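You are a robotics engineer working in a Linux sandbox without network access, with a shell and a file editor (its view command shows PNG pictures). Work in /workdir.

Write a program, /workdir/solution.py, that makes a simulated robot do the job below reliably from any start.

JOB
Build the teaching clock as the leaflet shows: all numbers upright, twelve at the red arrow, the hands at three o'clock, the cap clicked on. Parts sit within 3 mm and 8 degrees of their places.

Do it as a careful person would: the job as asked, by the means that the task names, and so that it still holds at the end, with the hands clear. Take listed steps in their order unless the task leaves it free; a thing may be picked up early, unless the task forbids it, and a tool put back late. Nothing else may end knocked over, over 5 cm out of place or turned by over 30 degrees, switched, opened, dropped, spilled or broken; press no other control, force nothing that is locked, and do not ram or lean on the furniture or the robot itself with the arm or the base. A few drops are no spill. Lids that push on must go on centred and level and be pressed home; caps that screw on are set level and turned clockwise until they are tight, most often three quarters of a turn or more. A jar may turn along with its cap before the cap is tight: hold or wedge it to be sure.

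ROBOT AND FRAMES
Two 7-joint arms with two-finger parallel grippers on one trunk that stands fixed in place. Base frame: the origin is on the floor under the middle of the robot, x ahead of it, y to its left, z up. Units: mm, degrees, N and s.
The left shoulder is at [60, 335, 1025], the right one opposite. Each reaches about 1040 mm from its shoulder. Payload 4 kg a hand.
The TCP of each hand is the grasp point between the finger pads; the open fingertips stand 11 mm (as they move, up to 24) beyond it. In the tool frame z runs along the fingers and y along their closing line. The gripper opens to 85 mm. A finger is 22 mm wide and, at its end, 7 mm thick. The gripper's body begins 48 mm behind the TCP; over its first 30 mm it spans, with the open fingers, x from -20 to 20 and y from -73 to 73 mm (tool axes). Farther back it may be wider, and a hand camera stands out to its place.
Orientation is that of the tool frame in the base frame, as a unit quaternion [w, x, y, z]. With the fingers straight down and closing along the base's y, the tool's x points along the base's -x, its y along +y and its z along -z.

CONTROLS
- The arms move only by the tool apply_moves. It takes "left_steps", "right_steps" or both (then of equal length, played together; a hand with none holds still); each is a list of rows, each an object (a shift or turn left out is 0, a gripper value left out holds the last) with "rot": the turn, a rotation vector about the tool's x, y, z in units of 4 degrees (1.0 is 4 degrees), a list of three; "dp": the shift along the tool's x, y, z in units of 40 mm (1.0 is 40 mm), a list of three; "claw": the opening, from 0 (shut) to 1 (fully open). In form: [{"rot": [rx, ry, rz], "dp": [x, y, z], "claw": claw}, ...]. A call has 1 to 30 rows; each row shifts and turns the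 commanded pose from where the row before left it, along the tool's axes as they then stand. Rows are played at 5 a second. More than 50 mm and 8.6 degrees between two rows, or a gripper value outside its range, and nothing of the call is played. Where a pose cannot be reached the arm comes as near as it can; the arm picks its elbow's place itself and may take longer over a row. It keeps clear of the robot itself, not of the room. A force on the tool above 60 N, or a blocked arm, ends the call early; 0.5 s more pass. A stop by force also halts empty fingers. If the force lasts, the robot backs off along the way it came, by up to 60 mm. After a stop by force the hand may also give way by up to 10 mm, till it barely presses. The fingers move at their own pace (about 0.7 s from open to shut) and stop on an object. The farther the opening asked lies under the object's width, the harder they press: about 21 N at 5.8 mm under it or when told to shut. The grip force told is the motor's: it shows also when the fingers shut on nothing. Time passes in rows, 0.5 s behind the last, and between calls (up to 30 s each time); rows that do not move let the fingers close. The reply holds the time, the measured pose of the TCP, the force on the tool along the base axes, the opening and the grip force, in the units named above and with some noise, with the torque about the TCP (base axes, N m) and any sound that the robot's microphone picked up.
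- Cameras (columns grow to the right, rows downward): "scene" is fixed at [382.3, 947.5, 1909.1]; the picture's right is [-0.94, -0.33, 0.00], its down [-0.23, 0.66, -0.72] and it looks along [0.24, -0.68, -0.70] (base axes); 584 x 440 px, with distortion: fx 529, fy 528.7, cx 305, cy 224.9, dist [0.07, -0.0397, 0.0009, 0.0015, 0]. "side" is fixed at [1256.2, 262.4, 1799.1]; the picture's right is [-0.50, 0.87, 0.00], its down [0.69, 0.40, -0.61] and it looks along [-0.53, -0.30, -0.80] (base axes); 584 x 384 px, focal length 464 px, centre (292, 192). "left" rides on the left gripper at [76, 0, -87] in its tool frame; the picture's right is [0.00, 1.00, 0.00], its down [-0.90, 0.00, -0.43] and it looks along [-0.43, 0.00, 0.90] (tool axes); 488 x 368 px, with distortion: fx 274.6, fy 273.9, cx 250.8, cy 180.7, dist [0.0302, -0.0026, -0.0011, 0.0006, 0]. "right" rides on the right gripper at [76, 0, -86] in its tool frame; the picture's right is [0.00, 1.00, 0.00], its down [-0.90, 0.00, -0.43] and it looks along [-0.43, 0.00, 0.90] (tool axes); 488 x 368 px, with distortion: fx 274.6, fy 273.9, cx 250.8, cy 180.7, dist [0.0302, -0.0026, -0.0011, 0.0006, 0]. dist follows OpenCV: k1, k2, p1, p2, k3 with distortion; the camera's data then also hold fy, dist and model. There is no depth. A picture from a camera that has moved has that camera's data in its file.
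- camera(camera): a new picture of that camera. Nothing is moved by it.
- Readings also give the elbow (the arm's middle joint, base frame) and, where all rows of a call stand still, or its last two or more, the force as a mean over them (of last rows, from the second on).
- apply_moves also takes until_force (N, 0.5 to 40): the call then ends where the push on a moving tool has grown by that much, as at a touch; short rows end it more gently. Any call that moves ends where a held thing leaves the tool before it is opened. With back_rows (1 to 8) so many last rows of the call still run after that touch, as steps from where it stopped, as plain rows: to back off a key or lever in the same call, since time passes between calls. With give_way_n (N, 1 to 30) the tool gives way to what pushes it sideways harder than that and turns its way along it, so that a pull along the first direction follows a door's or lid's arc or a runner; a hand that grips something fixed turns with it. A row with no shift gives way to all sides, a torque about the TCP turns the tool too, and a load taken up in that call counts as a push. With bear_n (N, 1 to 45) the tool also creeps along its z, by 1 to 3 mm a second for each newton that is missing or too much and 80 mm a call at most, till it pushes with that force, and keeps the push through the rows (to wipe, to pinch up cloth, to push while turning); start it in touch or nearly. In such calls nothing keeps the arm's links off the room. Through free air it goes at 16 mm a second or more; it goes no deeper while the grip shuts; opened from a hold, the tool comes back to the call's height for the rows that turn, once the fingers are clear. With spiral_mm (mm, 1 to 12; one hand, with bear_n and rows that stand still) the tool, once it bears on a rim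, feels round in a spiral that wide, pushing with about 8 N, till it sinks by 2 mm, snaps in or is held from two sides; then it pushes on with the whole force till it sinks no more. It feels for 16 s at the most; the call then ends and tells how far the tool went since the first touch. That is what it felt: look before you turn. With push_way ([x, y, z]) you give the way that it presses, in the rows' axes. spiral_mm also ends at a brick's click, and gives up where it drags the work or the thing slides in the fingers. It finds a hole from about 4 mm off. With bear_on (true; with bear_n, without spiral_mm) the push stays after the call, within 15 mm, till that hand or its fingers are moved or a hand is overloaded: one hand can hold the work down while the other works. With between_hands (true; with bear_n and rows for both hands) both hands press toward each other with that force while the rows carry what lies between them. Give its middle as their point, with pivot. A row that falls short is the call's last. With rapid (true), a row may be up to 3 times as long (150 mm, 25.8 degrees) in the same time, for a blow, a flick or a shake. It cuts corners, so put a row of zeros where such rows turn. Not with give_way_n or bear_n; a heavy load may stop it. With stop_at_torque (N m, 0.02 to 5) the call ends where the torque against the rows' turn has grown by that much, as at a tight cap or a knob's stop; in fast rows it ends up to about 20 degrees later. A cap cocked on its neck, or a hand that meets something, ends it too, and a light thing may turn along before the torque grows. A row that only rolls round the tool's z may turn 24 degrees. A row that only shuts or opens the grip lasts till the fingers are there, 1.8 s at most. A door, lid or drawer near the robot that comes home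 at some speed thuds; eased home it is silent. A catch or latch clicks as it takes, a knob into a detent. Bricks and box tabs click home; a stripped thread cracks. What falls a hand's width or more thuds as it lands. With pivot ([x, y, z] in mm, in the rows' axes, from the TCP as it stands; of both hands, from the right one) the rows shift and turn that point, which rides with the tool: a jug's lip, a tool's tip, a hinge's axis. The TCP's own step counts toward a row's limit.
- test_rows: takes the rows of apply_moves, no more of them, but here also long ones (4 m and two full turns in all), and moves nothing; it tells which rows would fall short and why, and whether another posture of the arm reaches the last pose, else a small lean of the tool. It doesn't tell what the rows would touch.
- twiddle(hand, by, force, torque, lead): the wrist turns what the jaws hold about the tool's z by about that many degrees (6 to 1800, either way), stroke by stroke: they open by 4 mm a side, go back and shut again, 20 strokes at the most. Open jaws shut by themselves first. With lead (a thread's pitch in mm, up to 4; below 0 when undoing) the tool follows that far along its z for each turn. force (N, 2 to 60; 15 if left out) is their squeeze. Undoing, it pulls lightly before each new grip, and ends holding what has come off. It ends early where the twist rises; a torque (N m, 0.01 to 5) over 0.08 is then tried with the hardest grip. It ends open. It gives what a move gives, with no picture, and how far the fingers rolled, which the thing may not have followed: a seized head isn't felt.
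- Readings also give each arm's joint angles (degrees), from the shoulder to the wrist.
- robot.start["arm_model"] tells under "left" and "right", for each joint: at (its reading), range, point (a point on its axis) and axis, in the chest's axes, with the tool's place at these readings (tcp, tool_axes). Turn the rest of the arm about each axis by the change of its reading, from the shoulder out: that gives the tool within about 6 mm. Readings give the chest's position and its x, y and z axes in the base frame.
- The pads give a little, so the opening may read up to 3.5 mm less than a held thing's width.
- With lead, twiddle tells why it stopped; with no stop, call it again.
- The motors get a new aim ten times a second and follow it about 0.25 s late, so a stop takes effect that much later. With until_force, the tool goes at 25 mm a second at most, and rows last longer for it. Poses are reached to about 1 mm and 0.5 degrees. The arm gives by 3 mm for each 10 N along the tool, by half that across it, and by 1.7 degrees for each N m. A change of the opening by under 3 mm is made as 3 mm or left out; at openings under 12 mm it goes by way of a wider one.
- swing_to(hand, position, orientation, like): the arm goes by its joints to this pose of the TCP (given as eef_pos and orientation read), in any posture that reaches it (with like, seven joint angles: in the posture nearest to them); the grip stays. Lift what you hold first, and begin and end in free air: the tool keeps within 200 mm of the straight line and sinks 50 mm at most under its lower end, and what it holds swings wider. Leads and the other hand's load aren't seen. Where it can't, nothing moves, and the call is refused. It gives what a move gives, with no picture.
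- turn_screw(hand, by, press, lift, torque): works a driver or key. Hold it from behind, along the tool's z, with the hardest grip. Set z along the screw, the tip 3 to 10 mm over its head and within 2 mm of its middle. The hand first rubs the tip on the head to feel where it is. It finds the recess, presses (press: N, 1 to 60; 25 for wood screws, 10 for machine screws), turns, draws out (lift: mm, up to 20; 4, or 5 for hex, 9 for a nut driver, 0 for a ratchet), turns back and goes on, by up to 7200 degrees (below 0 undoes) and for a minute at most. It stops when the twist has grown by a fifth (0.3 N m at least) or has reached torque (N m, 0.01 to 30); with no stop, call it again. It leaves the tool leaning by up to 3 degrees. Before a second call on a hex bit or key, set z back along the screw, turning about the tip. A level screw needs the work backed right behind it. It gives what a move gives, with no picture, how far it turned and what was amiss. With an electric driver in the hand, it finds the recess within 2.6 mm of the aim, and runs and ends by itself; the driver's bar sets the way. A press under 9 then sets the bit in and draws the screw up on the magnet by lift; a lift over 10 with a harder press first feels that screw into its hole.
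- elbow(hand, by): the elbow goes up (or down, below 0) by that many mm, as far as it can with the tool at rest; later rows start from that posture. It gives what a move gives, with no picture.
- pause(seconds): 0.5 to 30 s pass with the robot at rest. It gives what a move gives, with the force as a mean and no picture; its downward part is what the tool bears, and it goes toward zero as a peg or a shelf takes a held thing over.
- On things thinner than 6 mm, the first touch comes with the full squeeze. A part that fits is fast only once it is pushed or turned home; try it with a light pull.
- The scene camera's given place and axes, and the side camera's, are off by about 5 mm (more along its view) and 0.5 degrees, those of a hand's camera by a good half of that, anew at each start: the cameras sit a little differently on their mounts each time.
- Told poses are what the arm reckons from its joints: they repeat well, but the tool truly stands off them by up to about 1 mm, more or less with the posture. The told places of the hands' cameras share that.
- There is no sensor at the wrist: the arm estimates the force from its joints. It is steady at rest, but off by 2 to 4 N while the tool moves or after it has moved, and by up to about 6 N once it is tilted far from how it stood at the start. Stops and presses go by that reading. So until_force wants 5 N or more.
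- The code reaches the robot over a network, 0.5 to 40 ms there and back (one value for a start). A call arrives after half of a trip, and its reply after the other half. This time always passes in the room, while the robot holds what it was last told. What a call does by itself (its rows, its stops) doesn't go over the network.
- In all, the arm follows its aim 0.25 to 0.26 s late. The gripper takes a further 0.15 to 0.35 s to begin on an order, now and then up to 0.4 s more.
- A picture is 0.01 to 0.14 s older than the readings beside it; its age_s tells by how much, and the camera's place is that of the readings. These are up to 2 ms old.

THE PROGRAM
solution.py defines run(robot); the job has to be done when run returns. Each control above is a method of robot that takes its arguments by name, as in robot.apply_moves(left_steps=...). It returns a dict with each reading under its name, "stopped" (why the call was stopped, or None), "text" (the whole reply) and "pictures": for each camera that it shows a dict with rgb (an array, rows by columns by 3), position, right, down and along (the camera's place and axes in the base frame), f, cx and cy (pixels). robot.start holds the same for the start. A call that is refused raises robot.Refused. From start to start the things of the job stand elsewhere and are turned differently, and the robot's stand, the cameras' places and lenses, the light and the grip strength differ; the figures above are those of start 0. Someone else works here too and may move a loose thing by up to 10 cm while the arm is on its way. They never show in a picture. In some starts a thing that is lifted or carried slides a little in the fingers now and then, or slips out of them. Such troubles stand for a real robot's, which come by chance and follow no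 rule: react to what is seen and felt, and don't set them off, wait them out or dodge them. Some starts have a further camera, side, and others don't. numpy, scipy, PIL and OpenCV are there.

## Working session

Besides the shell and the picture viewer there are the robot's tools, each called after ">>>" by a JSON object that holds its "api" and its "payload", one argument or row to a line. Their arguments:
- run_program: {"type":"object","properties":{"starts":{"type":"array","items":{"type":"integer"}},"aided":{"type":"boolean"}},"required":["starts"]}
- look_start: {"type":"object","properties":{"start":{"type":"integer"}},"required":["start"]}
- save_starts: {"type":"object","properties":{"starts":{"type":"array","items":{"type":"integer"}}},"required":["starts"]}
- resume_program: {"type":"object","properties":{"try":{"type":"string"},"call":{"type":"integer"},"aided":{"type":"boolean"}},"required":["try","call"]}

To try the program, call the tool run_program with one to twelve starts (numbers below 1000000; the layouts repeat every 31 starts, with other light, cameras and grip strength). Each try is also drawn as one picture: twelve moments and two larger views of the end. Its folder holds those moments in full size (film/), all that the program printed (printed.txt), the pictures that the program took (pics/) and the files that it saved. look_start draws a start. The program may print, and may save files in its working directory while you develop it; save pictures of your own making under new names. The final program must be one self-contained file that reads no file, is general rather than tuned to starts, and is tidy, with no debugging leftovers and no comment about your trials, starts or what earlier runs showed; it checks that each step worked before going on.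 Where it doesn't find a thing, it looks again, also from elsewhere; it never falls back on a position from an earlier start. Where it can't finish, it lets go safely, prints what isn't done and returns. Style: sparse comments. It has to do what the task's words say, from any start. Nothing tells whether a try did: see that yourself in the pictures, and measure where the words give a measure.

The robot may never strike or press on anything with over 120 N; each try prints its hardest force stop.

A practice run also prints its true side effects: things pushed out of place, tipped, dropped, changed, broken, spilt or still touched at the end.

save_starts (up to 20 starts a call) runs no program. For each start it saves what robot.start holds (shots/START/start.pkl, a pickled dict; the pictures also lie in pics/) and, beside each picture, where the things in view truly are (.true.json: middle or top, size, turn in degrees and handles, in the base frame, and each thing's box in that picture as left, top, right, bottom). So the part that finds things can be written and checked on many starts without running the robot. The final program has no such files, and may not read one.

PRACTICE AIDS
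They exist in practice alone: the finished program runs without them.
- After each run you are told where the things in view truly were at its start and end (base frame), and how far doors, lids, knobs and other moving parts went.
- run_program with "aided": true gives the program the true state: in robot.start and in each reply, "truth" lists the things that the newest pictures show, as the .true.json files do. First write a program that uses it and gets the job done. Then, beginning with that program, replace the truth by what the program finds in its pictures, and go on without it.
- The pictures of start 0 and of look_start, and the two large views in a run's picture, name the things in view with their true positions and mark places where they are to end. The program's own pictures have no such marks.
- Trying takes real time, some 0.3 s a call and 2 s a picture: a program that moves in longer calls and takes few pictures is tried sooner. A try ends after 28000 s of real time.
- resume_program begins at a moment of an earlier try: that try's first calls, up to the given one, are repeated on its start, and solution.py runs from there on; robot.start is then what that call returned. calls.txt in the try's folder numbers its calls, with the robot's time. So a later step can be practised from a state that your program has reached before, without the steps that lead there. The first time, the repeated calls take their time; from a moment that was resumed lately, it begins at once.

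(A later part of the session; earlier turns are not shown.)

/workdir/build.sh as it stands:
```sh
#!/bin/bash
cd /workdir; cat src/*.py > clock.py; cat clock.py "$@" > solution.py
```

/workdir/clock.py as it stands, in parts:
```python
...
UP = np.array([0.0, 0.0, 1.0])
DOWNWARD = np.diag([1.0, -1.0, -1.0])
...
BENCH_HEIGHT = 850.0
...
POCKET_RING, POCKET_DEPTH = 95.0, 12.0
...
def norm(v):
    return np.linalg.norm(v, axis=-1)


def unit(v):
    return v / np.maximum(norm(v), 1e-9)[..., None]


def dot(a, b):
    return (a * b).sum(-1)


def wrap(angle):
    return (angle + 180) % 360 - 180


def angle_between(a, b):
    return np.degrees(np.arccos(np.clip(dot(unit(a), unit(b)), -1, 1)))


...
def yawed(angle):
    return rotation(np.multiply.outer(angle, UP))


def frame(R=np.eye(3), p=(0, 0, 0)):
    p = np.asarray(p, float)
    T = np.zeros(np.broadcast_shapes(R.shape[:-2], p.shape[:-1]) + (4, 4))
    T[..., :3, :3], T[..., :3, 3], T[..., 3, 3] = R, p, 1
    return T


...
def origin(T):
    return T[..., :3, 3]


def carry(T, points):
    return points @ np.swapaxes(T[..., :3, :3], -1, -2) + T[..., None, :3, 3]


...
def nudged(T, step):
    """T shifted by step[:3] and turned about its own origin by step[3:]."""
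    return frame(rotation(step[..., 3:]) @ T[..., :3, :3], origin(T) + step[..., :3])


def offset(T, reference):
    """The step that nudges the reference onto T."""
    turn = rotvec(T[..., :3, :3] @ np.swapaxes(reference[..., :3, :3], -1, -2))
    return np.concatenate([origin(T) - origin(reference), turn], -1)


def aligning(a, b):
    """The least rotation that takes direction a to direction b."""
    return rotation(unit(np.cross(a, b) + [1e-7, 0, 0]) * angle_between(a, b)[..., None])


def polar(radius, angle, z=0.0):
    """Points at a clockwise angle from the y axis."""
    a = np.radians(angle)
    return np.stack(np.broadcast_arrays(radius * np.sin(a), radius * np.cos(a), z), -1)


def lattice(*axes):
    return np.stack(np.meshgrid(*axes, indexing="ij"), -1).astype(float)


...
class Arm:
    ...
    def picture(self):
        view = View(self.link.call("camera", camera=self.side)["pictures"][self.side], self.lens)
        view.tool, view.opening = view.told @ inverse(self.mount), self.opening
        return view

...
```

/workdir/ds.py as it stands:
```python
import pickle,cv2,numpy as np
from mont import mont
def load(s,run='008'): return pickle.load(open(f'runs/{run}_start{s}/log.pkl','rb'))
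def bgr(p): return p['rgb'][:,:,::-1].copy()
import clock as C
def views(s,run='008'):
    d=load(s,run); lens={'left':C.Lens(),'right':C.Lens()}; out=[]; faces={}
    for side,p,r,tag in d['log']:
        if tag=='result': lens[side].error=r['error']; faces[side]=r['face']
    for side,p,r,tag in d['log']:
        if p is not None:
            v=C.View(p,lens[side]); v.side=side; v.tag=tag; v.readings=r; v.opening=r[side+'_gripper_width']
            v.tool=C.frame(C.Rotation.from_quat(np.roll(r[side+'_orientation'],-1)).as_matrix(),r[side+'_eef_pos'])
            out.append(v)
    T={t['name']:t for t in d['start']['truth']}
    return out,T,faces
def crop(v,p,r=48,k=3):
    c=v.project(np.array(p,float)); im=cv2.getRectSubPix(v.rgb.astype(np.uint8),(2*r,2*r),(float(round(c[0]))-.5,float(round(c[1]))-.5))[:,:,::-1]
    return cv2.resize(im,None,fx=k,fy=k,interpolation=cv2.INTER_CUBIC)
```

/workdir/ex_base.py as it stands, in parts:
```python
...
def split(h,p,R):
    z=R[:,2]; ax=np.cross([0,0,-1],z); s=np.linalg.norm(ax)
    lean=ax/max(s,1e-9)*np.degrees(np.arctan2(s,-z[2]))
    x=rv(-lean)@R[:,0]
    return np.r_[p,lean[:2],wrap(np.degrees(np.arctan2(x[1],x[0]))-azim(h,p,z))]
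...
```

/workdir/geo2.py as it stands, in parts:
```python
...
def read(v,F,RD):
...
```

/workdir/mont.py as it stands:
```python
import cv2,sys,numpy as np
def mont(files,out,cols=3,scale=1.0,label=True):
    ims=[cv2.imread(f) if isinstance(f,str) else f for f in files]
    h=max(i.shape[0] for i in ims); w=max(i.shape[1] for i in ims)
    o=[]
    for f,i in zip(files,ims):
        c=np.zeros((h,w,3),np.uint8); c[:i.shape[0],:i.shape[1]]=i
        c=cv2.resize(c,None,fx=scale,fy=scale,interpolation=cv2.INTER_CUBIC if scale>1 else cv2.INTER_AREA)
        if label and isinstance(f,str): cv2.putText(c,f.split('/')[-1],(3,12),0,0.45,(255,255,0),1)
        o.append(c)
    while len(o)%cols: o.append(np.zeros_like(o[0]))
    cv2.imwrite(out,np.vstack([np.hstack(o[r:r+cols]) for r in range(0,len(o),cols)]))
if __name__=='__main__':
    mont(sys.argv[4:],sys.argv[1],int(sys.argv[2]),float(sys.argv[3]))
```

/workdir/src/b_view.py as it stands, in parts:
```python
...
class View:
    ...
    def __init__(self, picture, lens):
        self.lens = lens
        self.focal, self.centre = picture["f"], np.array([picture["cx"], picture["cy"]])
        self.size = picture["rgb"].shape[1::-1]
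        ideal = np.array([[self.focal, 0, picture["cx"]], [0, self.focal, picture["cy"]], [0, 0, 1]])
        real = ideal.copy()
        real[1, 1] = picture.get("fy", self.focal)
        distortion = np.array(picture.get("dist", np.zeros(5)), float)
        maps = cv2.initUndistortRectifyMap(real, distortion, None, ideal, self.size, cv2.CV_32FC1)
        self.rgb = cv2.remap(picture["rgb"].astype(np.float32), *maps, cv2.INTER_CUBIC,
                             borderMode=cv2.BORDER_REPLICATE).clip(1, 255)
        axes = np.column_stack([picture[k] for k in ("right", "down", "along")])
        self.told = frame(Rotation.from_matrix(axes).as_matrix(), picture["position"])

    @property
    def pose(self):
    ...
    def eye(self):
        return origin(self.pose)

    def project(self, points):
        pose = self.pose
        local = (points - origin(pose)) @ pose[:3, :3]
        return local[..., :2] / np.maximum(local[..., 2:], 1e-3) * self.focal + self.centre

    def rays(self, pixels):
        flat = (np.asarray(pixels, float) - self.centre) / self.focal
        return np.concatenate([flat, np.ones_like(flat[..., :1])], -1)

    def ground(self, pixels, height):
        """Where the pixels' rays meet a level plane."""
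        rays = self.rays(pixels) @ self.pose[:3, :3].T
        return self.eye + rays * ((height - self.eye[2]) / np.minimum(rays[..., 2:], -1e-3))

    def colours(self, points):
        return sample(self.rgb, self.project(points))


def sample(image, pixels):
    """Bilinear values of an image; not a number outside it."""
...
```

View /workdir/tmp/chroma.png

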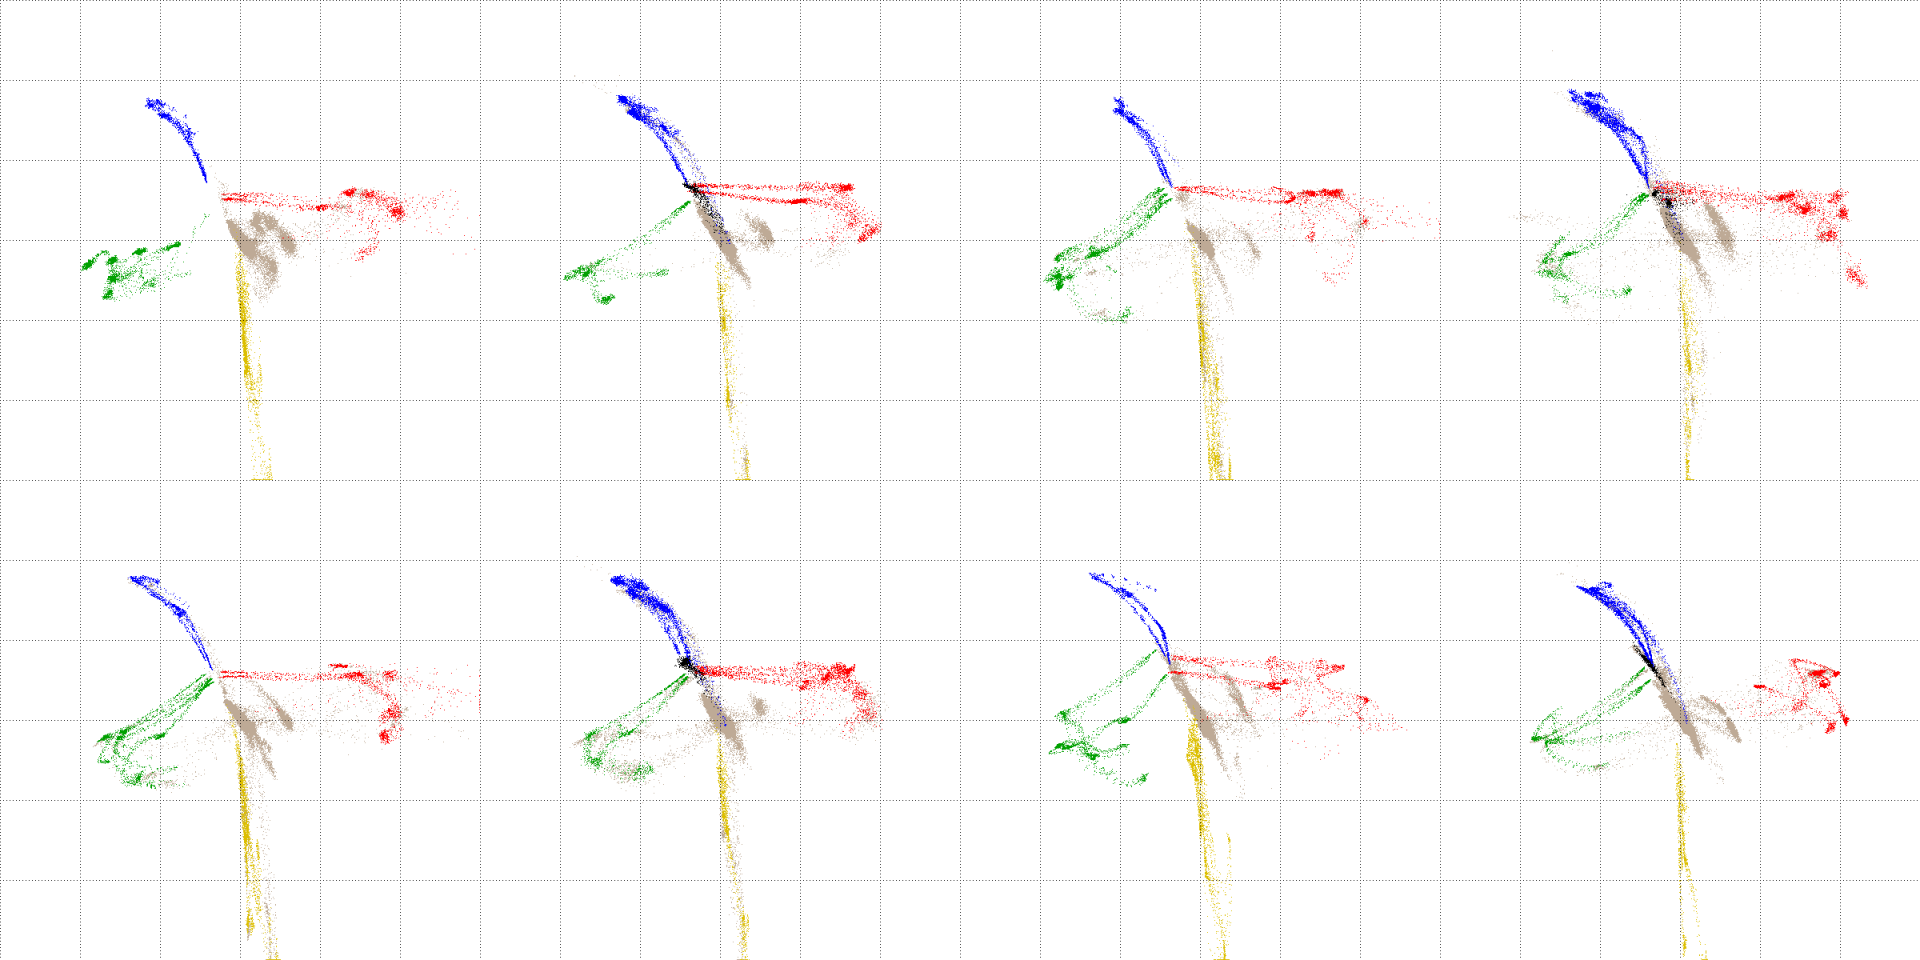

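```bash
cd /workdir && cat > src/d_parts.py <<'E'
# ---------------------------------------------------------------- the parts

def slab(outline, low, high):
    return np.vstack([np.c_[outline, np.full(len(outline), z)] for z in (low, high)])


def circle(radius, corners=24):
    return polar(radius, np.arange(corners) * 360 / corners)[:, :2]


def oblong(x, y):
    return np.array([[x, y], [x, -y], [-x, -y], [-x, y]], float)


class Part:
    """A part's shape as convex pieces; z is up and y toward twelve when it sits in the clock."""

    number = None
    round = False

    def __init__(self, name, colour, pieces, seat):
        self.name, self.colour, self.pieces, self.seat = name, colour, pieces, seat
        self.corners = np.vstack(pieces)
        self.twins = np.eye(3)[None]
        self.bases = [-UP]


class Block(Part):
    def __init__(self, number):
        if number % 3 == 1:
            outline, foot, top = (circle(16.1 - inset, 6) for inset in (0, 2.3, 1.1))
            sides, group = polar(1, np.arange(30, 360, 60)), "D6"
        else:
            x, y, group = (10.5, 16, "D2") if number % 3 == 2 else (13, 13, "O")
            outline, foot, top = (oblong(x - inset, y - inset) for inset in (0, 2, 1))
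            sides = polar(1, np.arange(0, 360, 90))
        body = np.vstack([slab(outline, -11, 12), slab(foot, -13, -11), slab(top, 12, 13)])
        seat = frame(p=polar(POCKET_RING, 30 * number, 13 - POCKET_DEPTH))
        super().__init__(f"block {number}", ("red", "yellow", "green", "blue")[(number - 1) // 3], [body], seat)
        self.number, self.twins = number, Rotation.create_group(group).as_matrix()
        self.bases += list(sides)
        self.print = self.numeral()

    def numeral(self):
        """The ink on the top face, at the points of PRINT_GRID."""
        glyph = np.zeros((200, 400), np.uint8)
        cv2.putText(glyph, str(self.number), (30, 160), cv2.FONT_HERSHEY_SIMPLEX, 5, 255, 22)
        x, y, w, h = cv2.boundingRect(glyph)
        width, height = (100, 135) if self.number < 10 else (170, 115)
        ink = np.zeros((240, 240), np.float32)
        ink[105 - height // 2:][:height, 120 - width // 2:][:, :width] = cv2.resize(glyph[y:y + h, x:x + w], (width, height))
        ink[200:220, 50:190] = 255
        return sample(cv2.GaussianBlur(ink, (0, 0), 7), PRINT_GRID[..., :2] * [10, -10] + 119.5)


class Pointer(Part):
    def __init__(self, name, colour, length, half, angle, level):
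        blade = np.array([[0, length], [half, length - 14], [half, -23], [-half, -23], [-half, length - 14]])
        seat = frame(yawed(-angle), UP * (level + 6))
        super().__init__(name, colour, [slab(circle(12), -6, 6), slab(blade, -6, -2.5)], seat)


class Cap(Part):
    round = True

    def __init__(self):
        body = np.vstack([slab(circle(10), -8, 6), slab(circle(6), 6, 7.4), slab(circle(2), 6, 8)])
        super().__init__("cap", "black", [body], frame(p=UP * 33))
        self.twins = np.array([np.eye(3), DOWNWARD])
        self.bases += [polar(1, 0)]


PRINT_GRID = lattice(np.arange(-9, 9.1, 0.75), np.arange(-11.25, 11.3, 0.75), [13])[:, :, 0]


def all_parts():
    return [Block(n) for n in range(1, 13)] + [
        Pointer("hour hand", "red", 46, 8, 90, 0), Pointer("minute hand", "blue", 69, 5.5, 0, 12), Cap()]


E
cat > src/e_see.py <<'E'
# ---------------------------------------------------------------- the parts in pictures

COMPASS = polar(1, np.arange(0, 360, 11.25))[:, :2]


def colour_masks(rgb):
    """Sorts the pixels by their colour as against the wood's."""
    logs = np.log(cv2.GaussianBlur(rgb, (0, 0), 0.7) + 4)
    red, blue = logs[..., 0] - logs[..., 1], logs[..., 2] - logs[..., 1]
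    woody = (red > 0.1) & (red < 0.5) & (blue < -0.2) & (blue > -0.7) & (logs[..., 1] > 4.2)
    wood = np.median(logs[woody], 0) if woody.sum() > 500 else np.log([175, 135, 90])
    red, blue, light = red - wood[0] + wood[1], blue - wood[2] + wood[1], logs[..., 0] - wood[0]
    warmth = blue + 2 * red
    return {"red": (red > 0.2) & ((warmth > 1.05) | (warmth > 0.6) & (light > -0.15)),
            "yellow": (warmth < -0.24) & (blue < -0.1) & (red > -0.17),
            "green": (warmth < -0.3) & (red < -0.17) & (blue < 0.25),
            "blue": (blue > 0.55) & (warmth > -0.6),
            "black": (light < -0.45) & (blue > 0.14) & (blue < 0.6) & (abs(warmth) < 0.3) & (blue - 0.3 * light > 0.4),
            "wood": (abs(warmth) < 0.2) & (blue < 0.2) & (blue > -0.5) & (light > -0.9)}


class Blob:
    """A patch of one colour in a view."""

    def __init__(self, view, outline):
        self.view, hull = view, cv2.convexHull(outline)
        moments = cv2.moments(hull)
        self.middle = np.array([moments["m10"], moments["m01"]]) / moments["m00"]
        self.extent = (hull[:, 0] @ COMPASS.T).max(0) + 0.5
        self.ray = unit(view.pose[:3, :3] @ view.rays(self.middle))
        self.spot = view.ground(self.middle, BENCH_HEIGHT + 20)
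        self.area = moments["m00"] * (dot(self.spot - view.eye, view.pose[:3, 2]) / view.focal) ** 2
        self.whole = hull.min() > 1 and (hull[:, 0] < np.subtract(view.size, 2)).all()


def blobs(view, colour):
    mask = cv2.morphologyEx(view.masks[colour].astype(np.uint8), cv2.MORPH_CLOSE, np.ones((3, 3)))
    if colour == "black":
        mask = cv2.morphologyEx(mask, cv2.MORPH_OPEN, np.ones((5, 5)))
    outlines = cv2.findContours(mask, cv2.RETR_EXTERNAL, cv2.CHAIN_APPROX_SIMPLE)[0]
    found = [Blob(view, outline) for outline in outlines if cv2.contourArea(outline) > 60]
    least, most = (200, 750) if colour == "black" else (400, 3000)
    return [blob for blob in found if blob.whole and least < blob.area < most]


def meeting(patches):
    """Where the rays through the blobs meet."""
    level = 0.01 * np.outer(UP, UP)
    across = np.array([np.eye(3) - np.outer(blob.ray, blob.ray) for blob in patches])
    pulls = sum(a @ blob.view.eye for a, blob in zip(across, patches))
    return np.linalg.solve(across.sum(0) + level, pulls + level @ UP * (BENCH_HEIGHT + 20))


def pixel_motion(view, points, centre, normals):
    """The points' places along the normals in the picture, and their change with a step of the part."""
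    pose = view.pose
    local = (points - origin(pose)) @ pose[:3, :3]
    slope = dot(local[..., :2], normals) / local[..., 2]
    way = np.concatenate([np.broadcast_to(normals, local[..., :2].shape), -slope[..., None]], -1) @ pose[:3, :3].T
    way *= view.focal / local[..., 2:]
    change = np.concatenate([way, np.radians(np.cross(points - centre, way))], -1)
    return slope * view.focal + normals @ view.centre, change


def match_outline(part, patches):
    """The pose, from many first guesses, whose outline best fills the blobs; and the misfit in pixels."""
    standing = np.array([aligning(base, -UP) for base in part.bases[:3]])
    turns = (yawed(np.arange(0, 360, 30))[:, None] @ standing).reshape(-1, 3, 3)
    turns = np.concatenate([turns, Rotation.random(30, random_state=0).as_matrix()])
    middle = (part.corners.min(0) + part.corners.max(0)) / 2
    poses = frame(turns, meeting(patches) - turns @ middle)
    for softness in np.geomspace(6, 1, 14):
        corners, errors, changes = carry(poses, part.corners), [], []
        for blob in patches:
            outermost = (blob.view.project(corners) @ COMPASS.T).argmax(1)
            points = np.take_along_axis(corners, outermost[..., None], 1)
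            place, change = pixel_motion(blob.view, points, origin(poses)[:, None], COMPASS)
            errors.append(blob.extent - place)
            changes.append(change)
        errors, changes = np.concatenate(errors, 1), np.concatenate(changes, 1)
        weighted = np.swapaxes(changes / (1 + (errors[..., None] / softness) ** 2), 1, 2)
        steps = np.linalg.solve(weighted @ changes + 0.15 * np.eye(6), weighted @ errors[..., None])
        poses = nudged(poses, steps[..., 0])
    misfit = np.sqrt(np.log1p(errors ** 2).mean(1))
    best = (misfit + 0.02 * (1 - poses[:, 2, 2])).argmin()
    return poses[best], misfit[best]


def outline_points(part, pose, view):
    """Points on the part's outline in a view, in its own frame, with the outward normals in the picture."""
    flats = [view.project(carry(pose, piece)).astype(np.float32) for piece in part.pieces]
    rings = [cv2.convexHull(flat, returnPoints=False)[:, 0] for flat in flats]
    points, normals = [], []
    for piece, flat, ring in zip(part.pieces, flats, rings):
        others = [f[r] for f, r in zip(flats, rings) if f is not flat]
        for a, b in zip(ring, np.roll(ring, -1)):
            edge = flat[b] - flat[a]
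            count = min(int(norm(edge) / 2.5 + 0.4), 60)
            for share in (np.arange(count) + 0.5) / max(count, 1):
                pixel = tuple(map(float, flat[a] + share * edge))
                if all(cv2.pointPolygonTest(other, pixel, True) < -2.5 for other in others):
                    points.append(piece[a] + share * (piece[b] - piece[a]))
                    normals.append(unit(np.array([edge[1], -edge[0]])))
    return np.reshape(points, (-1, 3)), np.reshape(normals, (-1, 2))


def find_edges(view, colour, pixels, normals, search):
    """How far out along each normal the colour ends; not a number where no clear edge is near."""
    steps = np.arange(-search - 2, search + 2.1, 0.5)
    strips = pixels[:, None] + steps[:, None] * normals[:, None]
    inside = sample(view.masks[colour].astype(np.float32), strips)
    fall = np.nan_to_num(inside[:, :-8] + inside[:, 2:-6] - inside[:, 6:-2] - inside[:, 8:])
    best = (fall - 0.03 * abs(steps[4:-4])).argmax(1)
    shift, clear = steps[4:-4][best], fall[np.arange(len(best)), best] > 1.3
    across = np.arange(-3, 3.1, 0.5)
    for _ in range(2):
        rgb = sample(view.rgb, pixels[:, None] + (shift[:, None] + across)[..., None] * normals[:, None])
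        inner, outer = rgb[:, :2].mean(1, keepdims=True), rgb[:, -2:].mean(1, keepdims=True)
        share = dot(rgb - outer, inner - outer) / (dot(inner - outer, inner - outer) + 1)
        shift = shift + np.nan_to_num(0.5 * share.clip(0, 1).sum(1) - 3.25)
    return np.where(clear & (norm(inner - outer)[:, 0] > 15), shift, np.nan)


def refine(part, guess, views, doubt=(9, 9, 9, 30, 30, 30), axes=np.eye(3)):
    """Fits the outline to the edges in the views. Doubt is that of the guess, along and about the axes.

    Gives the pose and the share of the outline that lies on an edge.
    """
    trust = np.kron(np.eye(2), axes) / np.asarray(doubt, float)
    trust, pose = trust @ trust.T, guess
    for search in (10, 7, 5, 3, 3, 2):
        errors, changes = [], []
        for view in views:
            points, normals = outline_points(part, pose, view)
            points = carry(pose, points)
            errors.append(find_edges(view, part.colour, view.project(points), normals, search))
            changes.append(pixel_motion(view, points, origin(pose), normals)[1])
        errors, changes = np.nan_to_num(np.concatenate(errors), nan=99), np.concatenate(changes)
        weighted = changes.T / (1 + (errors / (0.3 * search)) ** 2) * (errors < 99)
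        pull = weighted @ errors - trust @ offset(pose, guess)
        pose = nudged(pose, np.linalg.solve(weighted @ changes + trust, pull))
    return pose, np.sum(abs(errors) < 1) / max(len(errors), 1)


def facing(poses, view):
    """The cosine of the angle at which the view sees the top face."""
    return dot(poses[..., :3, 2], unit(view.eye - origin(poses) - 13 * poses[..., :3, 2]))


def legibility(part, poses, views):
    """How well the block's numeral shows on its top face at each pose; not a number where that face is unseen."""
    wanted = unit((part.print - part.print.mean()).ravel()) * (-1 if part.colour == "yellow" else 1)
    total, weight = 0, 0
    for view in views:
        ink = view.colours(carry(poses, PRINT_GRID.reshape(-1, 3)))[..., 1 if part.colour == "red" else 0]
        ink = ink / ink.mean(-1, keepdims=True) - 1
        match = ink @ wanted / np.hypot(norm(ink), 0.05 * len(wanted) ** 0.5)
        shown = (facing(poses, view) - 0.2).clip(0) * np.isfinite(match)
        total, weight = total + shown * np.nan_to_num(match), weight + shown
    return np.where(weight > 0.05, total / np.maximum(weight, 0.05), np.nan)


E
python3 - <<'E'
import re
p='/workdir/src/b_view.py'; s=open(p).read()
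s=s.replace('''        self.told = frame(Rotation.from_matrix(axes).as_matrix(), picture["position"])
''','''        self.told = frame(Rotation.from_matrix(axes).as_matrix(), picture["position"])
        self.masks = colour_masks(self.rgb)
''')
open(p,'w').write(s)
E
./build.sh ex_collect.py; cat > t2.py <<'E'
from ds import *
import sys
COL={'red':(0,0,255),'yellow':(0,255,255),'green':(0,200,0),'blue':(255,0,0),'black':(0,0,0),'wood':(190,190,190)}
def mk(v):
    im=np.full(v.rgb.shape,255,np.uint8)
    for k in ('wood','red','yellow','green','blue','black'): im[v.masks[k]]=COL[k]
    return im
if __name__=='__main__':
    ims=[]
    for s in (5,9,10,18):
        V,T,F=views(s)
        S=[v for v in V if v.tag=='survey']
        ims+=[mk(S[i]) for i in (1,2,5,6)]
    mont(ims,'tmp/masks.png',4,1.0)
E
python3 t2.py
```

```text
(no output)
```

View /workdir/tmp/masks.png

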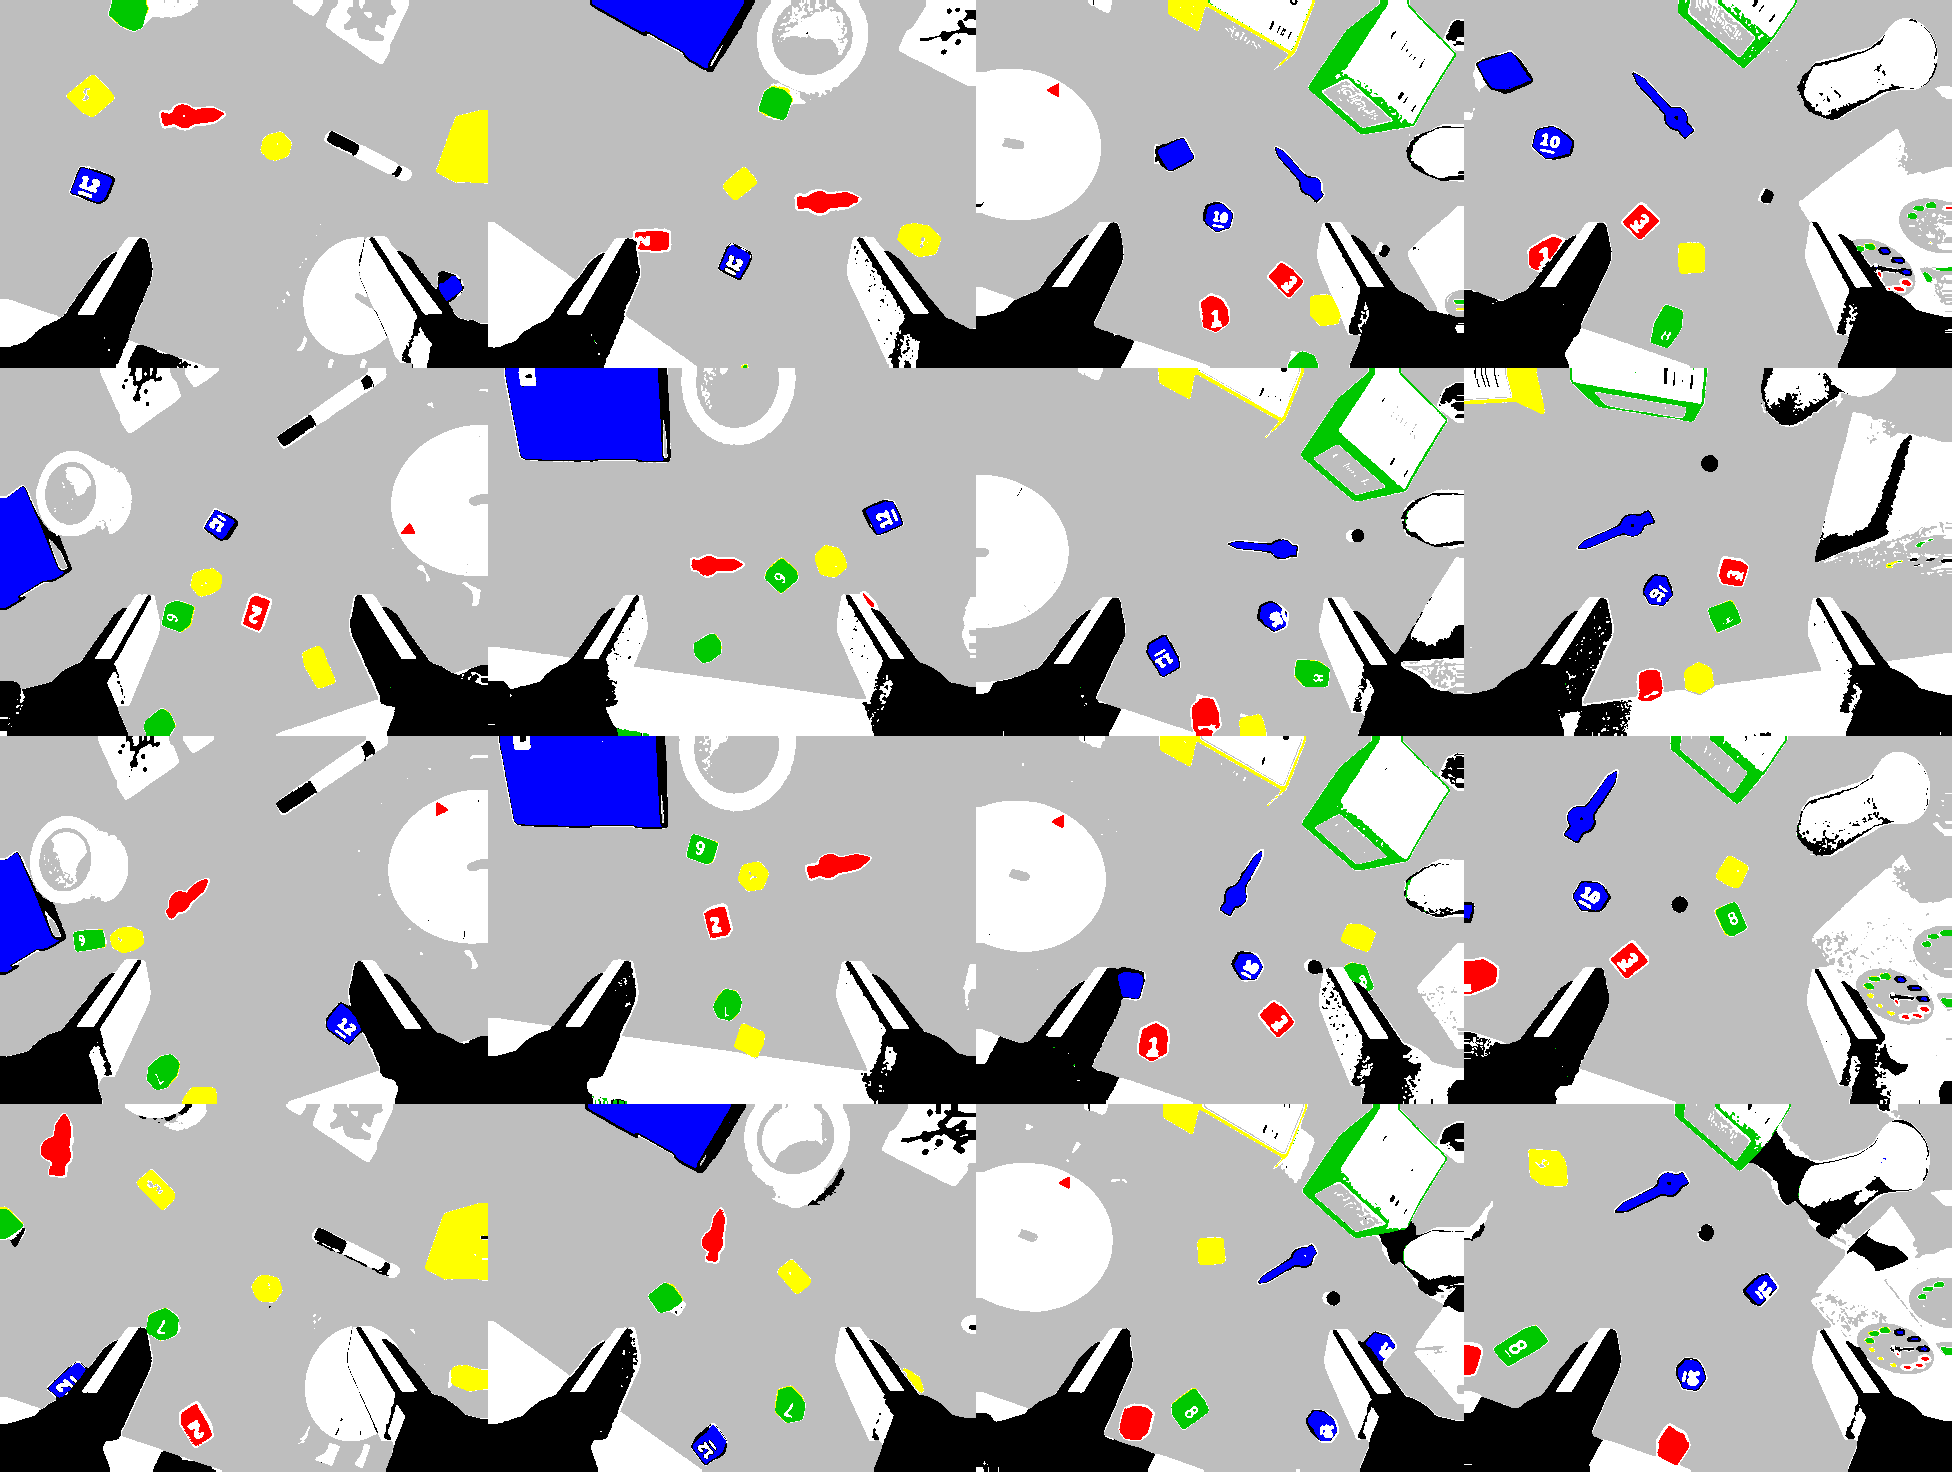

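```bash
cd /workdir && cat > t3.py <<'E'
from ds import *
from clock import *
import time,sys
np.set_printoptions(precision=1,suppress=True,linewidth=200)
NUM='one two three four five six seven eight nine ten eleven twelve'.split()
PARTS=all_parts()
def tname(p): return f'number {NUM[p.number-1]} block' if p.number else {'cap':'axle cap'}.get(p.name,p.name)
def draw(v,part,pose,r=56,k=3):
    c=np.round(v.project(origin(pose))); im=crop(v,origin(pose),r,k)
    pts,n=outline_points(part,pose,v); px=v.project(carry(pose,pts))
    for p in px: cv2.circle(im,tuple(int(x*8) for x in ((p-c+r+.5)*k-.5)),8,(255,255,255),-1,cv2.LINE_AA,3)
    return im
def bboxc(part,pose):
    return carry(pose,((part.corners.min(0)+part.corners.max(0))/2)[None])[0]
if __name__=='__main__':
  for s in (5,9,10,18):
    V,T,F=views(s); ims=[]
    for part in PARTS:
        W=[v for v in V if v.tag==tname(part)]; t=T[tname(part)]; c=np.array(t['centre']); t0=time.time()
        B=[]
        for v in W:
            bs=[b for b in blobs(v,part.colour) if norm(b.middle-v.project(c))<25]
            if bs: B.append(bs[0])
        if len(B)<2: print(s,part.name,'blobs',len(B)); continue
        fits={p:match_outline(p,B) for p in PARTS if p.colour==part.colour}
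        pose,mis=fits[part]; other=min([f[1] for p,f in fits.items() if p is not part]+[9])
        e0=bboxc(part,pose)-c
        pose,q=refine(part,pose,W); leg=[0,0]
        if part.number:
            P=pose@frame(part.twins); L=np.nan_to_num(legibility(part,P,W),nan=-1); leg=np.sort(L)[::-1]; pose,q=refine(part,P[L.argmax()],W)
        yaw=np.degrees(np.arctan2(pose[1,0],pose[0,0]))
        print(s,f'{part.name:12s} mis {mis:.2f} oth {other:.2f} q {q:.2f} leg {leg[0]:.2f} {leg[1]:.2f}',e0,bboxc(part,pose)-c,f'tilt {angle_between(pose[:3,2],UP):.1f}/{t["tilt"]} dyaw {wrap(yaw-t["yaw"]):.1f} t {time.time()-t0:.1f}')
        ims+=[draw(v,part,pose,48,2) for v in W]
    mont(ims,f'tmp/fit{s}.png',10,1)
E
python3 t3.py
```

```text
5 block 1      mis 0.55 oth 1.04 q 0.90 leg 0.54 0.21 [0.1 0.1 0.4] [ 0.1  0.2 -0.2] tilt 0.9/0 dyaw 0.4 t 0.1
5 block 2      mis 0.76 oth 0.96 q 0.77 leg 0.78 0.47 [ 0.8 -1.1  2.4] [ 1.  -1.1  1.8] tilt 26.4/21 dyaw -1.9 t 0.1
5 block 3      mis 0.75 oth 0.78 q 0.76 leg 0.78 0.29 [ 0.6 -0.1  0.9] [ 0.3 -0.6  0.2] tilt 1.7/0 dyaw 0.5 t 0.1
5 block 4      mis 0.36 oth 0.98 q 0.91 leg 0.65 0.34 [ 0.1 -0.7 -0.1] [ 0.2 -0.5 -0. ] tilt 1.2/0 dyaw 0.0 t 0.1
5 block 5      mis 0.61 oth 1.05 q 0.86 leg 0.80 0.46 [ 0.1 -0.   0.4] [-0.2  0.   0.1] tilt 0.9/0 dyaw -0.6 t 0.1
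5 block 6      mis 0.42 oth 0.63 q 0.98 leg 0.72 0.58 [-0.6  0.   0.7] [-0.1 -0.6  0.4] tilt 2.6/0 dyaw -1.3 t 0.1
5 block 7      mis 0.67 oth 0.99 q 0.88 leg 0.03 -0.01 [ 1.1 -0.3  0.3] [ 0.5 -0.7 -0.1] tilt 88.5/90 dyaw -180.0 t 0.1
5 block 8      mis 0.38 oth 1.00 q 0.96 leg 0.79 0.42 [-0.1 -0.5 -0.5] [-0.2 -0.5 -1.2] tilt 21.8/23 dyaw -0.5 t 0.1
5 block 9      mis 0.52 oth 0.70 q 0.97 leg 0.74 0.33 [ 0.1 -1.2  1.3] [-0.1 -1.1  0. ] tilt 89.8/90 dyaw -2.6 t 0.1
5 block 10     mis 0.68 oth 1.04 q 0.99 leg 0.78 0.21 [-0.2  0.1  0.1] [-0.1  0.1 -0.5] tilt 0.7/0 dyaw -0.3 t 0.1
5 block 11     mis 0.67 oth 0.60 q 0.56 leg -1.00 -1.00 [1.  0.  2.1] [ 2.  -0.6  3. ] tilt 93.2/90 dyaw 91.0 t 0.1
5 block 12     mis 0.77 oth 0.55 q 0.92 leg 0.81 0.18 [-0.1 -0.4 -0.2] [ 0.  -0.6 -0.5] tilt 1.1/0 dyaw -0.9 t 0.1
5 hour hand    mis 0.95 oth 1.62 q 0.84 leg 0.00 0.00 [-0.6 -0.6  0.5] [-0.3 -0.8  1.2] tilt 2.4/0 dyaw 1.2 t 0.1
5 minute hand  mis 0.90 oth 1.91 q 0.71 leg 0.00 0.00 [-1.7 -1.8 -0.4] [-1.   0.8  1.4] tilt 10.2/0 dyaw 0.9 t 0.1
5 cap blobs 0
9 block 1      mis 0.55 oth 1.06 q 0.74 leg 0.47 0.25 [ 0.3 -0.3  0.4] [-0.  -0.2  0. ] tilt 24.7/24 dyaw -1.0 t 0.1
9 block 2      mis 0.66 oth 0.95 q 0.95 leg 0.81 0.50 [ 0.4 -0.2  1.1] [0.  0.2 0.2] tilt 0.5/0 dyaw 0.4 t 0.1
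9 block 3      mis 0.56 oth 0.60 q 0.89 leg 0.61 0.28 [ 0.3 -0.8  1.1] [ 0.5 -0.1 -0.1] tilt 0.1/0 dyaw -0.2 t 0.1
9 block 4      mis 0.48 oth 0.92 q 0.92 leg 0.63 0.34 [-0.1  0.3  0.6] [0.1 0.5 0.5] tilt 1.0/0 dyaw -0.3 t 0.1
9 block 5      mis 0.52 oth 0.98 q 0.96 leg 0.77 0.58 [0.6 0.4 0.7] [0.6 0.6 0.5] tilt 27.3/28 dyaw 0.8 t 0.1
9 block 6      mis 0.53 oth 0.92 q 0.86 leg 0.84 0.48 [ 0.5 -0.4  0.5] [ 0.3 -0.4  0.8] tilt 23.3/22 dyaw 0.2 t 0.1
9 block 7      mis 0.58 oth 0.98 q 0.82 leg 0.80 0.36 [-0.2 -0.   0.3] [ 0. -0.  0.] tilt 26.8/27 dyaw -1.3 t 0.1
9 block 8      mis 0.43 oth 1.03 q 0.93 leg 0.83 0.39 [0.3 0.7 0.4] [ 0.2  0.5 -0.3] tilt 0.7/0 dyaw 0.5 t 0.1
9 block 9      mis 0.40 oth 0.72 q 0.93 leg 0.84 0.37 [0.7 0.3 0.2] [ 0.6  0.5 -0.4] tilt 2.1/0 dyaw 0.6 t 0.1
9 block 10     mis 0.72 oth 1.08 q 0.89 leg 0.79 0.24 [ 0.1  0.1 -0.4] [ 0.5 -0.1 -0. ] tilt 0.5/0 dyaw 0.1 t 0.1
9 block 11     mis 0.75 oth 0.96 q 0.87 leg 0.56 0.02 [ 0.5  0.5 -0.2] [ 0.3  0.5 -0. ] tilt 1.0/0 dyaw 0.2 t 0.1
9 block 12     mis 0.68 oth 0.71 q 0.74 leg 0.46 0.14 [0.8 0.8 0.3] [0.5 0.7 0.5] tilt 2.3/0 dyaw -0.6 t 0.1
9 hour hand    mis 0.80 oth 1.67 q 0.80 leg 0.00 0.00 [1.  0.4 1.1] [0.7 0.1 0.4] tilt 3.8/0 dyaw 1.3 t 0.1
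9 minute hand  mis 0.90 oth 1.82 q 0.73 leg 0.00 0.00 [ 1.  -2.4  0. ] [ 0.2 -0.5  0.7] tilt 0.7/0 dyaw 0.0 t 0.1
9 cap blobs 1
10 block 1      mis 0.59 oth 1.00 q 0.97 leg 0.57 0.21 [0.9 0.1 0.2] [ 1.  -0.1 -0.2] tilt 1.7/0 dyaw 0.4 t 0.1
10 block 2      mis 0.70 oth 0.94 q 0.91 leg -0.29 -0.31 [0.2 1.6 1.1] [0.2 1.3 0.8] tilt 71.3/0 dyaw -179.5 t 0.1
10 block 3      mis 0.74 oth 0.78 q 0.77 leg 0.73 0.27 [ 1.6  0.2 -0. ] [ 1.2  0.4 -0.6] tilt 0.5/0 dyaw 0.4 t 0.1
10 block 4      mis 0.44 oth 0.95 q 0.96 leg 0.68 0.34 [-0.2  0.7  0.2] [-0.   0.6 -0.1] tilt 1.8/0 dyaw 0.5 t 0.1
10 block 5      mis 0.43 oth 0.84 q 0.88 leg 0.79 0.51 [-0.2 -0.2 -0.4] [-0.3  0.1 -0.2] tilt 2.0/0 dyaw -0.6 t 0.1
10 block 6      mis 0.40 oth 0.42 q 0.89 leg 0.79 0.58 [ 0.4 -0.1  0.4] [ 0.7 -0.5  0. ] tilt 0.2/0 dyaw -0.1 t 0.1
10 block 7      mis 0.37 oth 0.95 q 0.87 leg 0.85 0.49 [0.7 0.1 0.3] [ 0.4  0.2 -0.4] tilt 0.3/0 dyaw -1.4 t 0.1
10 block 8      mis 0.49 oth 1.03 q 0.95 leg 0.86 0.42 [ 0.6 -0.2  0.6] [ 0.6 -0.2 -0.1] tilt 0.7/0 dyaw 0.2 t 0.1
10 block 9      mis 0.47 oth 0.59 q 0.91 leg 0.84 0.37 [-0.  -0.4  0.3] [ 0.5  0.2 -0.4] tilt 1.9/0 dyaw -0.9 t 0.1
10 block 10     mis 0.71 oth 1.09 q 0.91 leg 0.76 0.19 [ 0.3  0.4 -0.5] [ 0.4  0.1 -0.5] tilt 0.7/0 dyaw 0.4 t 0.1
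10 block 11     mis 0.98 oth 1.08 q 0.72 leg 0.39 0.03 [ 1.  -0.9  1.5] [ 0.9 -0.2  0.4] tilt 90.8/90 dyaw -1.2 t 0.1
10 block 12     mis 0.73 oth 0.55 q 0.94 leg 0.86 0.14 [-0.5  0.9 -0.1] [-0.2  0.7 -0.2] tilt 0.9/0 dyaw 0.1 t 0.1
10 hour hand    mis 0.79 oth 1.59 q 0.66 leg 0.00 0.00 [ 0.2 -0.3  0.4] [ 0.2 -0.2  0.9] tilt 26.0/25 dyaw 0.7 t 0.1
10 minute hand  mis 0.96 oth 1.88 q 0.65 leg 0.00 0.00 [ 0.6 -0.2 -1.3] [0.3 0.  0.2] tilt 5.2/0 dyaw 0.1 t 0.1
10 cap          mis 1.21 oth 9.00 q 0.37 leg 0.00 0.00 [1.1 0.6 1.4] [0.6 2.6 6.7] tilt 56.1/0 dyaw -30.7 t 0.0
18 block 1      mis 0.91 oth 1.09 q 0.78 leg 0.33 0.32 [-0.1 -0.7  0.7] [ 0.2 -0.7  0. ] tilt 89.2/90 dyaw 132.0 t 0.1
18 block 2      mis 0.74 oth 1.02 q 0.63 leg 0.06 0.06 [ 0.6 -0.2 -0.6] [1.1 0.9 0.5] tilt 93.4/0 dyaw -0.8 t 0.1
18 block 3      mis 0.88 oth 0.93 q 0.58 leg 0.03 0.01 [-1.3 -0.8  1.3] [-0.7 -0.5  0.6] tilt 84.9/90 dyaw -3.6 t 0.1
18 block 4      mis 0.42 oth 0.98 q 0.95 leg 0.59 0.33 [ 0.4 -1.  -0.4] [ 0.6 -0.9  0.2] tilt 3.0/0 dyaw 0.9 t 0.1
18 block 5      mis 0.72 oth 1.07 q 0.82 leg 0.77 0.44 [ 0.1 -0.5 -0.4] [ 0.1  0.3 -0.5] tilt 2.5/0 dyaw 0.9 t 0.1
18 block 6      mis 0.46 oth 0.58 q 0.96 leg 0.85 0.50 [ 0.6 -0.3  0.3] [ 0.9 -0.1  0.3] tilt 0.5/0 dyaw -1.2 t 0.1
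18 block 7      mis 0.42 oth 0.97 q 0.98 leg 0.83 0.57 [0.1 0.2 0.6] [-0.   0.4 -0.1] tilt 1.3/0 dyaw 0.2 t 0.1
18 block 8      mis 0.65 oth 1.00 q 0.91 leg 0.78 0.58 [-0.4 -0.4  0.9] [-0.5  0.1 -0.1] tilt 1.9/0 dyaw -0.8 t 0.1
18 block 9      mis 0.56 oth 0.63 q 0.67 leg 0.16 0.14 [-0.7  0.3  1.5] [-0.8  0.3  0.1] tilt 88.2/90 dyaw -72.7 t 0.1
18 block 10     mis 0.89 oth 1.09 q 0.80 leg 0.79 0.24 [-1.2 -2.  -1.1] [-0.7 -1.3 -0.4] tilt 0.4/0 dyaw -0.8 t 0.1
18 block 11     mis 0.89 oth 1.10 q 0.46 leg 0.19 0.00 [-0.9 -0.4 -0.2] [-0.4 -1.6 -2.7] tilt 92.5/0 dyaw 1.6 t 0.1
18 block 12     mis 0.84 oth 0.54 q 0.87 leg 0.73 0.18 [-1.2 -0.6 -1. ] [-0.3 -0.4 -0.3] tilt 0.5/0 dyaw -0.3 t 0.1
18 hour hand    mis 0.86 oth 1.75 q 0.71 leg 0.00 0.00 [ 1.4  1.  -0.7] [ 0.6  0.9 -0. ] tilt 25.3/20 dyaw 2.7 t 0.1
18 minute hand  mis 0.96 oth 1.85 q 0.71 leg 0.00 0.00 [-0.4 -0.1 -2. ] [-0.1 -1.1  0.3] tilt 6.4/0 dyaw 0.7 t 0.1
18 cap          mis 1.21 oth 9.00 q 0.52 leg 0.00 0.00 [ 0.6 -0.2 -0.1] [ 1.6 -1.6  0.6] tilt 57.7/0 dyaw -126.1 t 0.0
```

```bash
cd /workdir && cat > t4.py <<'E'
from t3 import *
def tpose(part,t):
    R=yawed(t['yaw']); return frame(R,np.array(t['centre'])-R@((part.corners.min(0)+part.corners.max(0))/2))
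if __name__=='__main__':
  ims=[]
  for s,names in ((10,('block 12','block 9','block 2','minute hand')),(9,('hour hand','block 4')),(10,('cap',)),(18,('cap',))):
    V,T,F=views(s)
    for part in PARTS:
      if part.name in names:
        W=[v for v in V if v.tag==tname(part)]; t=T[tname(part)]; print(t['name'],t['size'],t['centre'])
        pose,q=refine(part,tpose(part,t),W,(2,2,2,.01,.01,2))
        for v in W:
            r=56 if 'hand' in part.name else 32; k=448//(2*r)
            p=bboxc(part,pose); c=np.round(v.project(p)); im=crop(v,p,r,k)
            pts,n=outline_points(part,pose,v); px=v.project(carry(pose,pts))
            for p in px: cv2.circle(im,tuple(int(x*8) for x in ((p-c+r+.5)*k-.5)),8,(255,255,255),-1,cv2.LINE_AA,3)
            ims.append(im)
  mont(ims,'tmp/z.png',4,1)
E
python3 t4.py
```

```text
number two block [21.0, 32.0, 26.0] [674.0, 462.0, 872.0]
number nine block [26.0, 26.0, 26.0] [757.0, 483.0, 863.0]
number twelve block [26.0, 26.0, 26.0] [540.0, 225.0, 872.0]
minute hand [24.0, 92.0, 12.0] [735.0, -146.0, 865.0]
number four block [28.0, 32.0, 26.0] [674.0, 334.0, 872.0]
hour hand [24.0, 69.0, 12.0] [655.0, 469.0, 865.0]
axle cap [20.0, 20.0, 16.0] [680.0, -274.0, 867.0]
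axle cap [20.0, 20.0, 16.0] [730.0, -128.0, 867.0]
```

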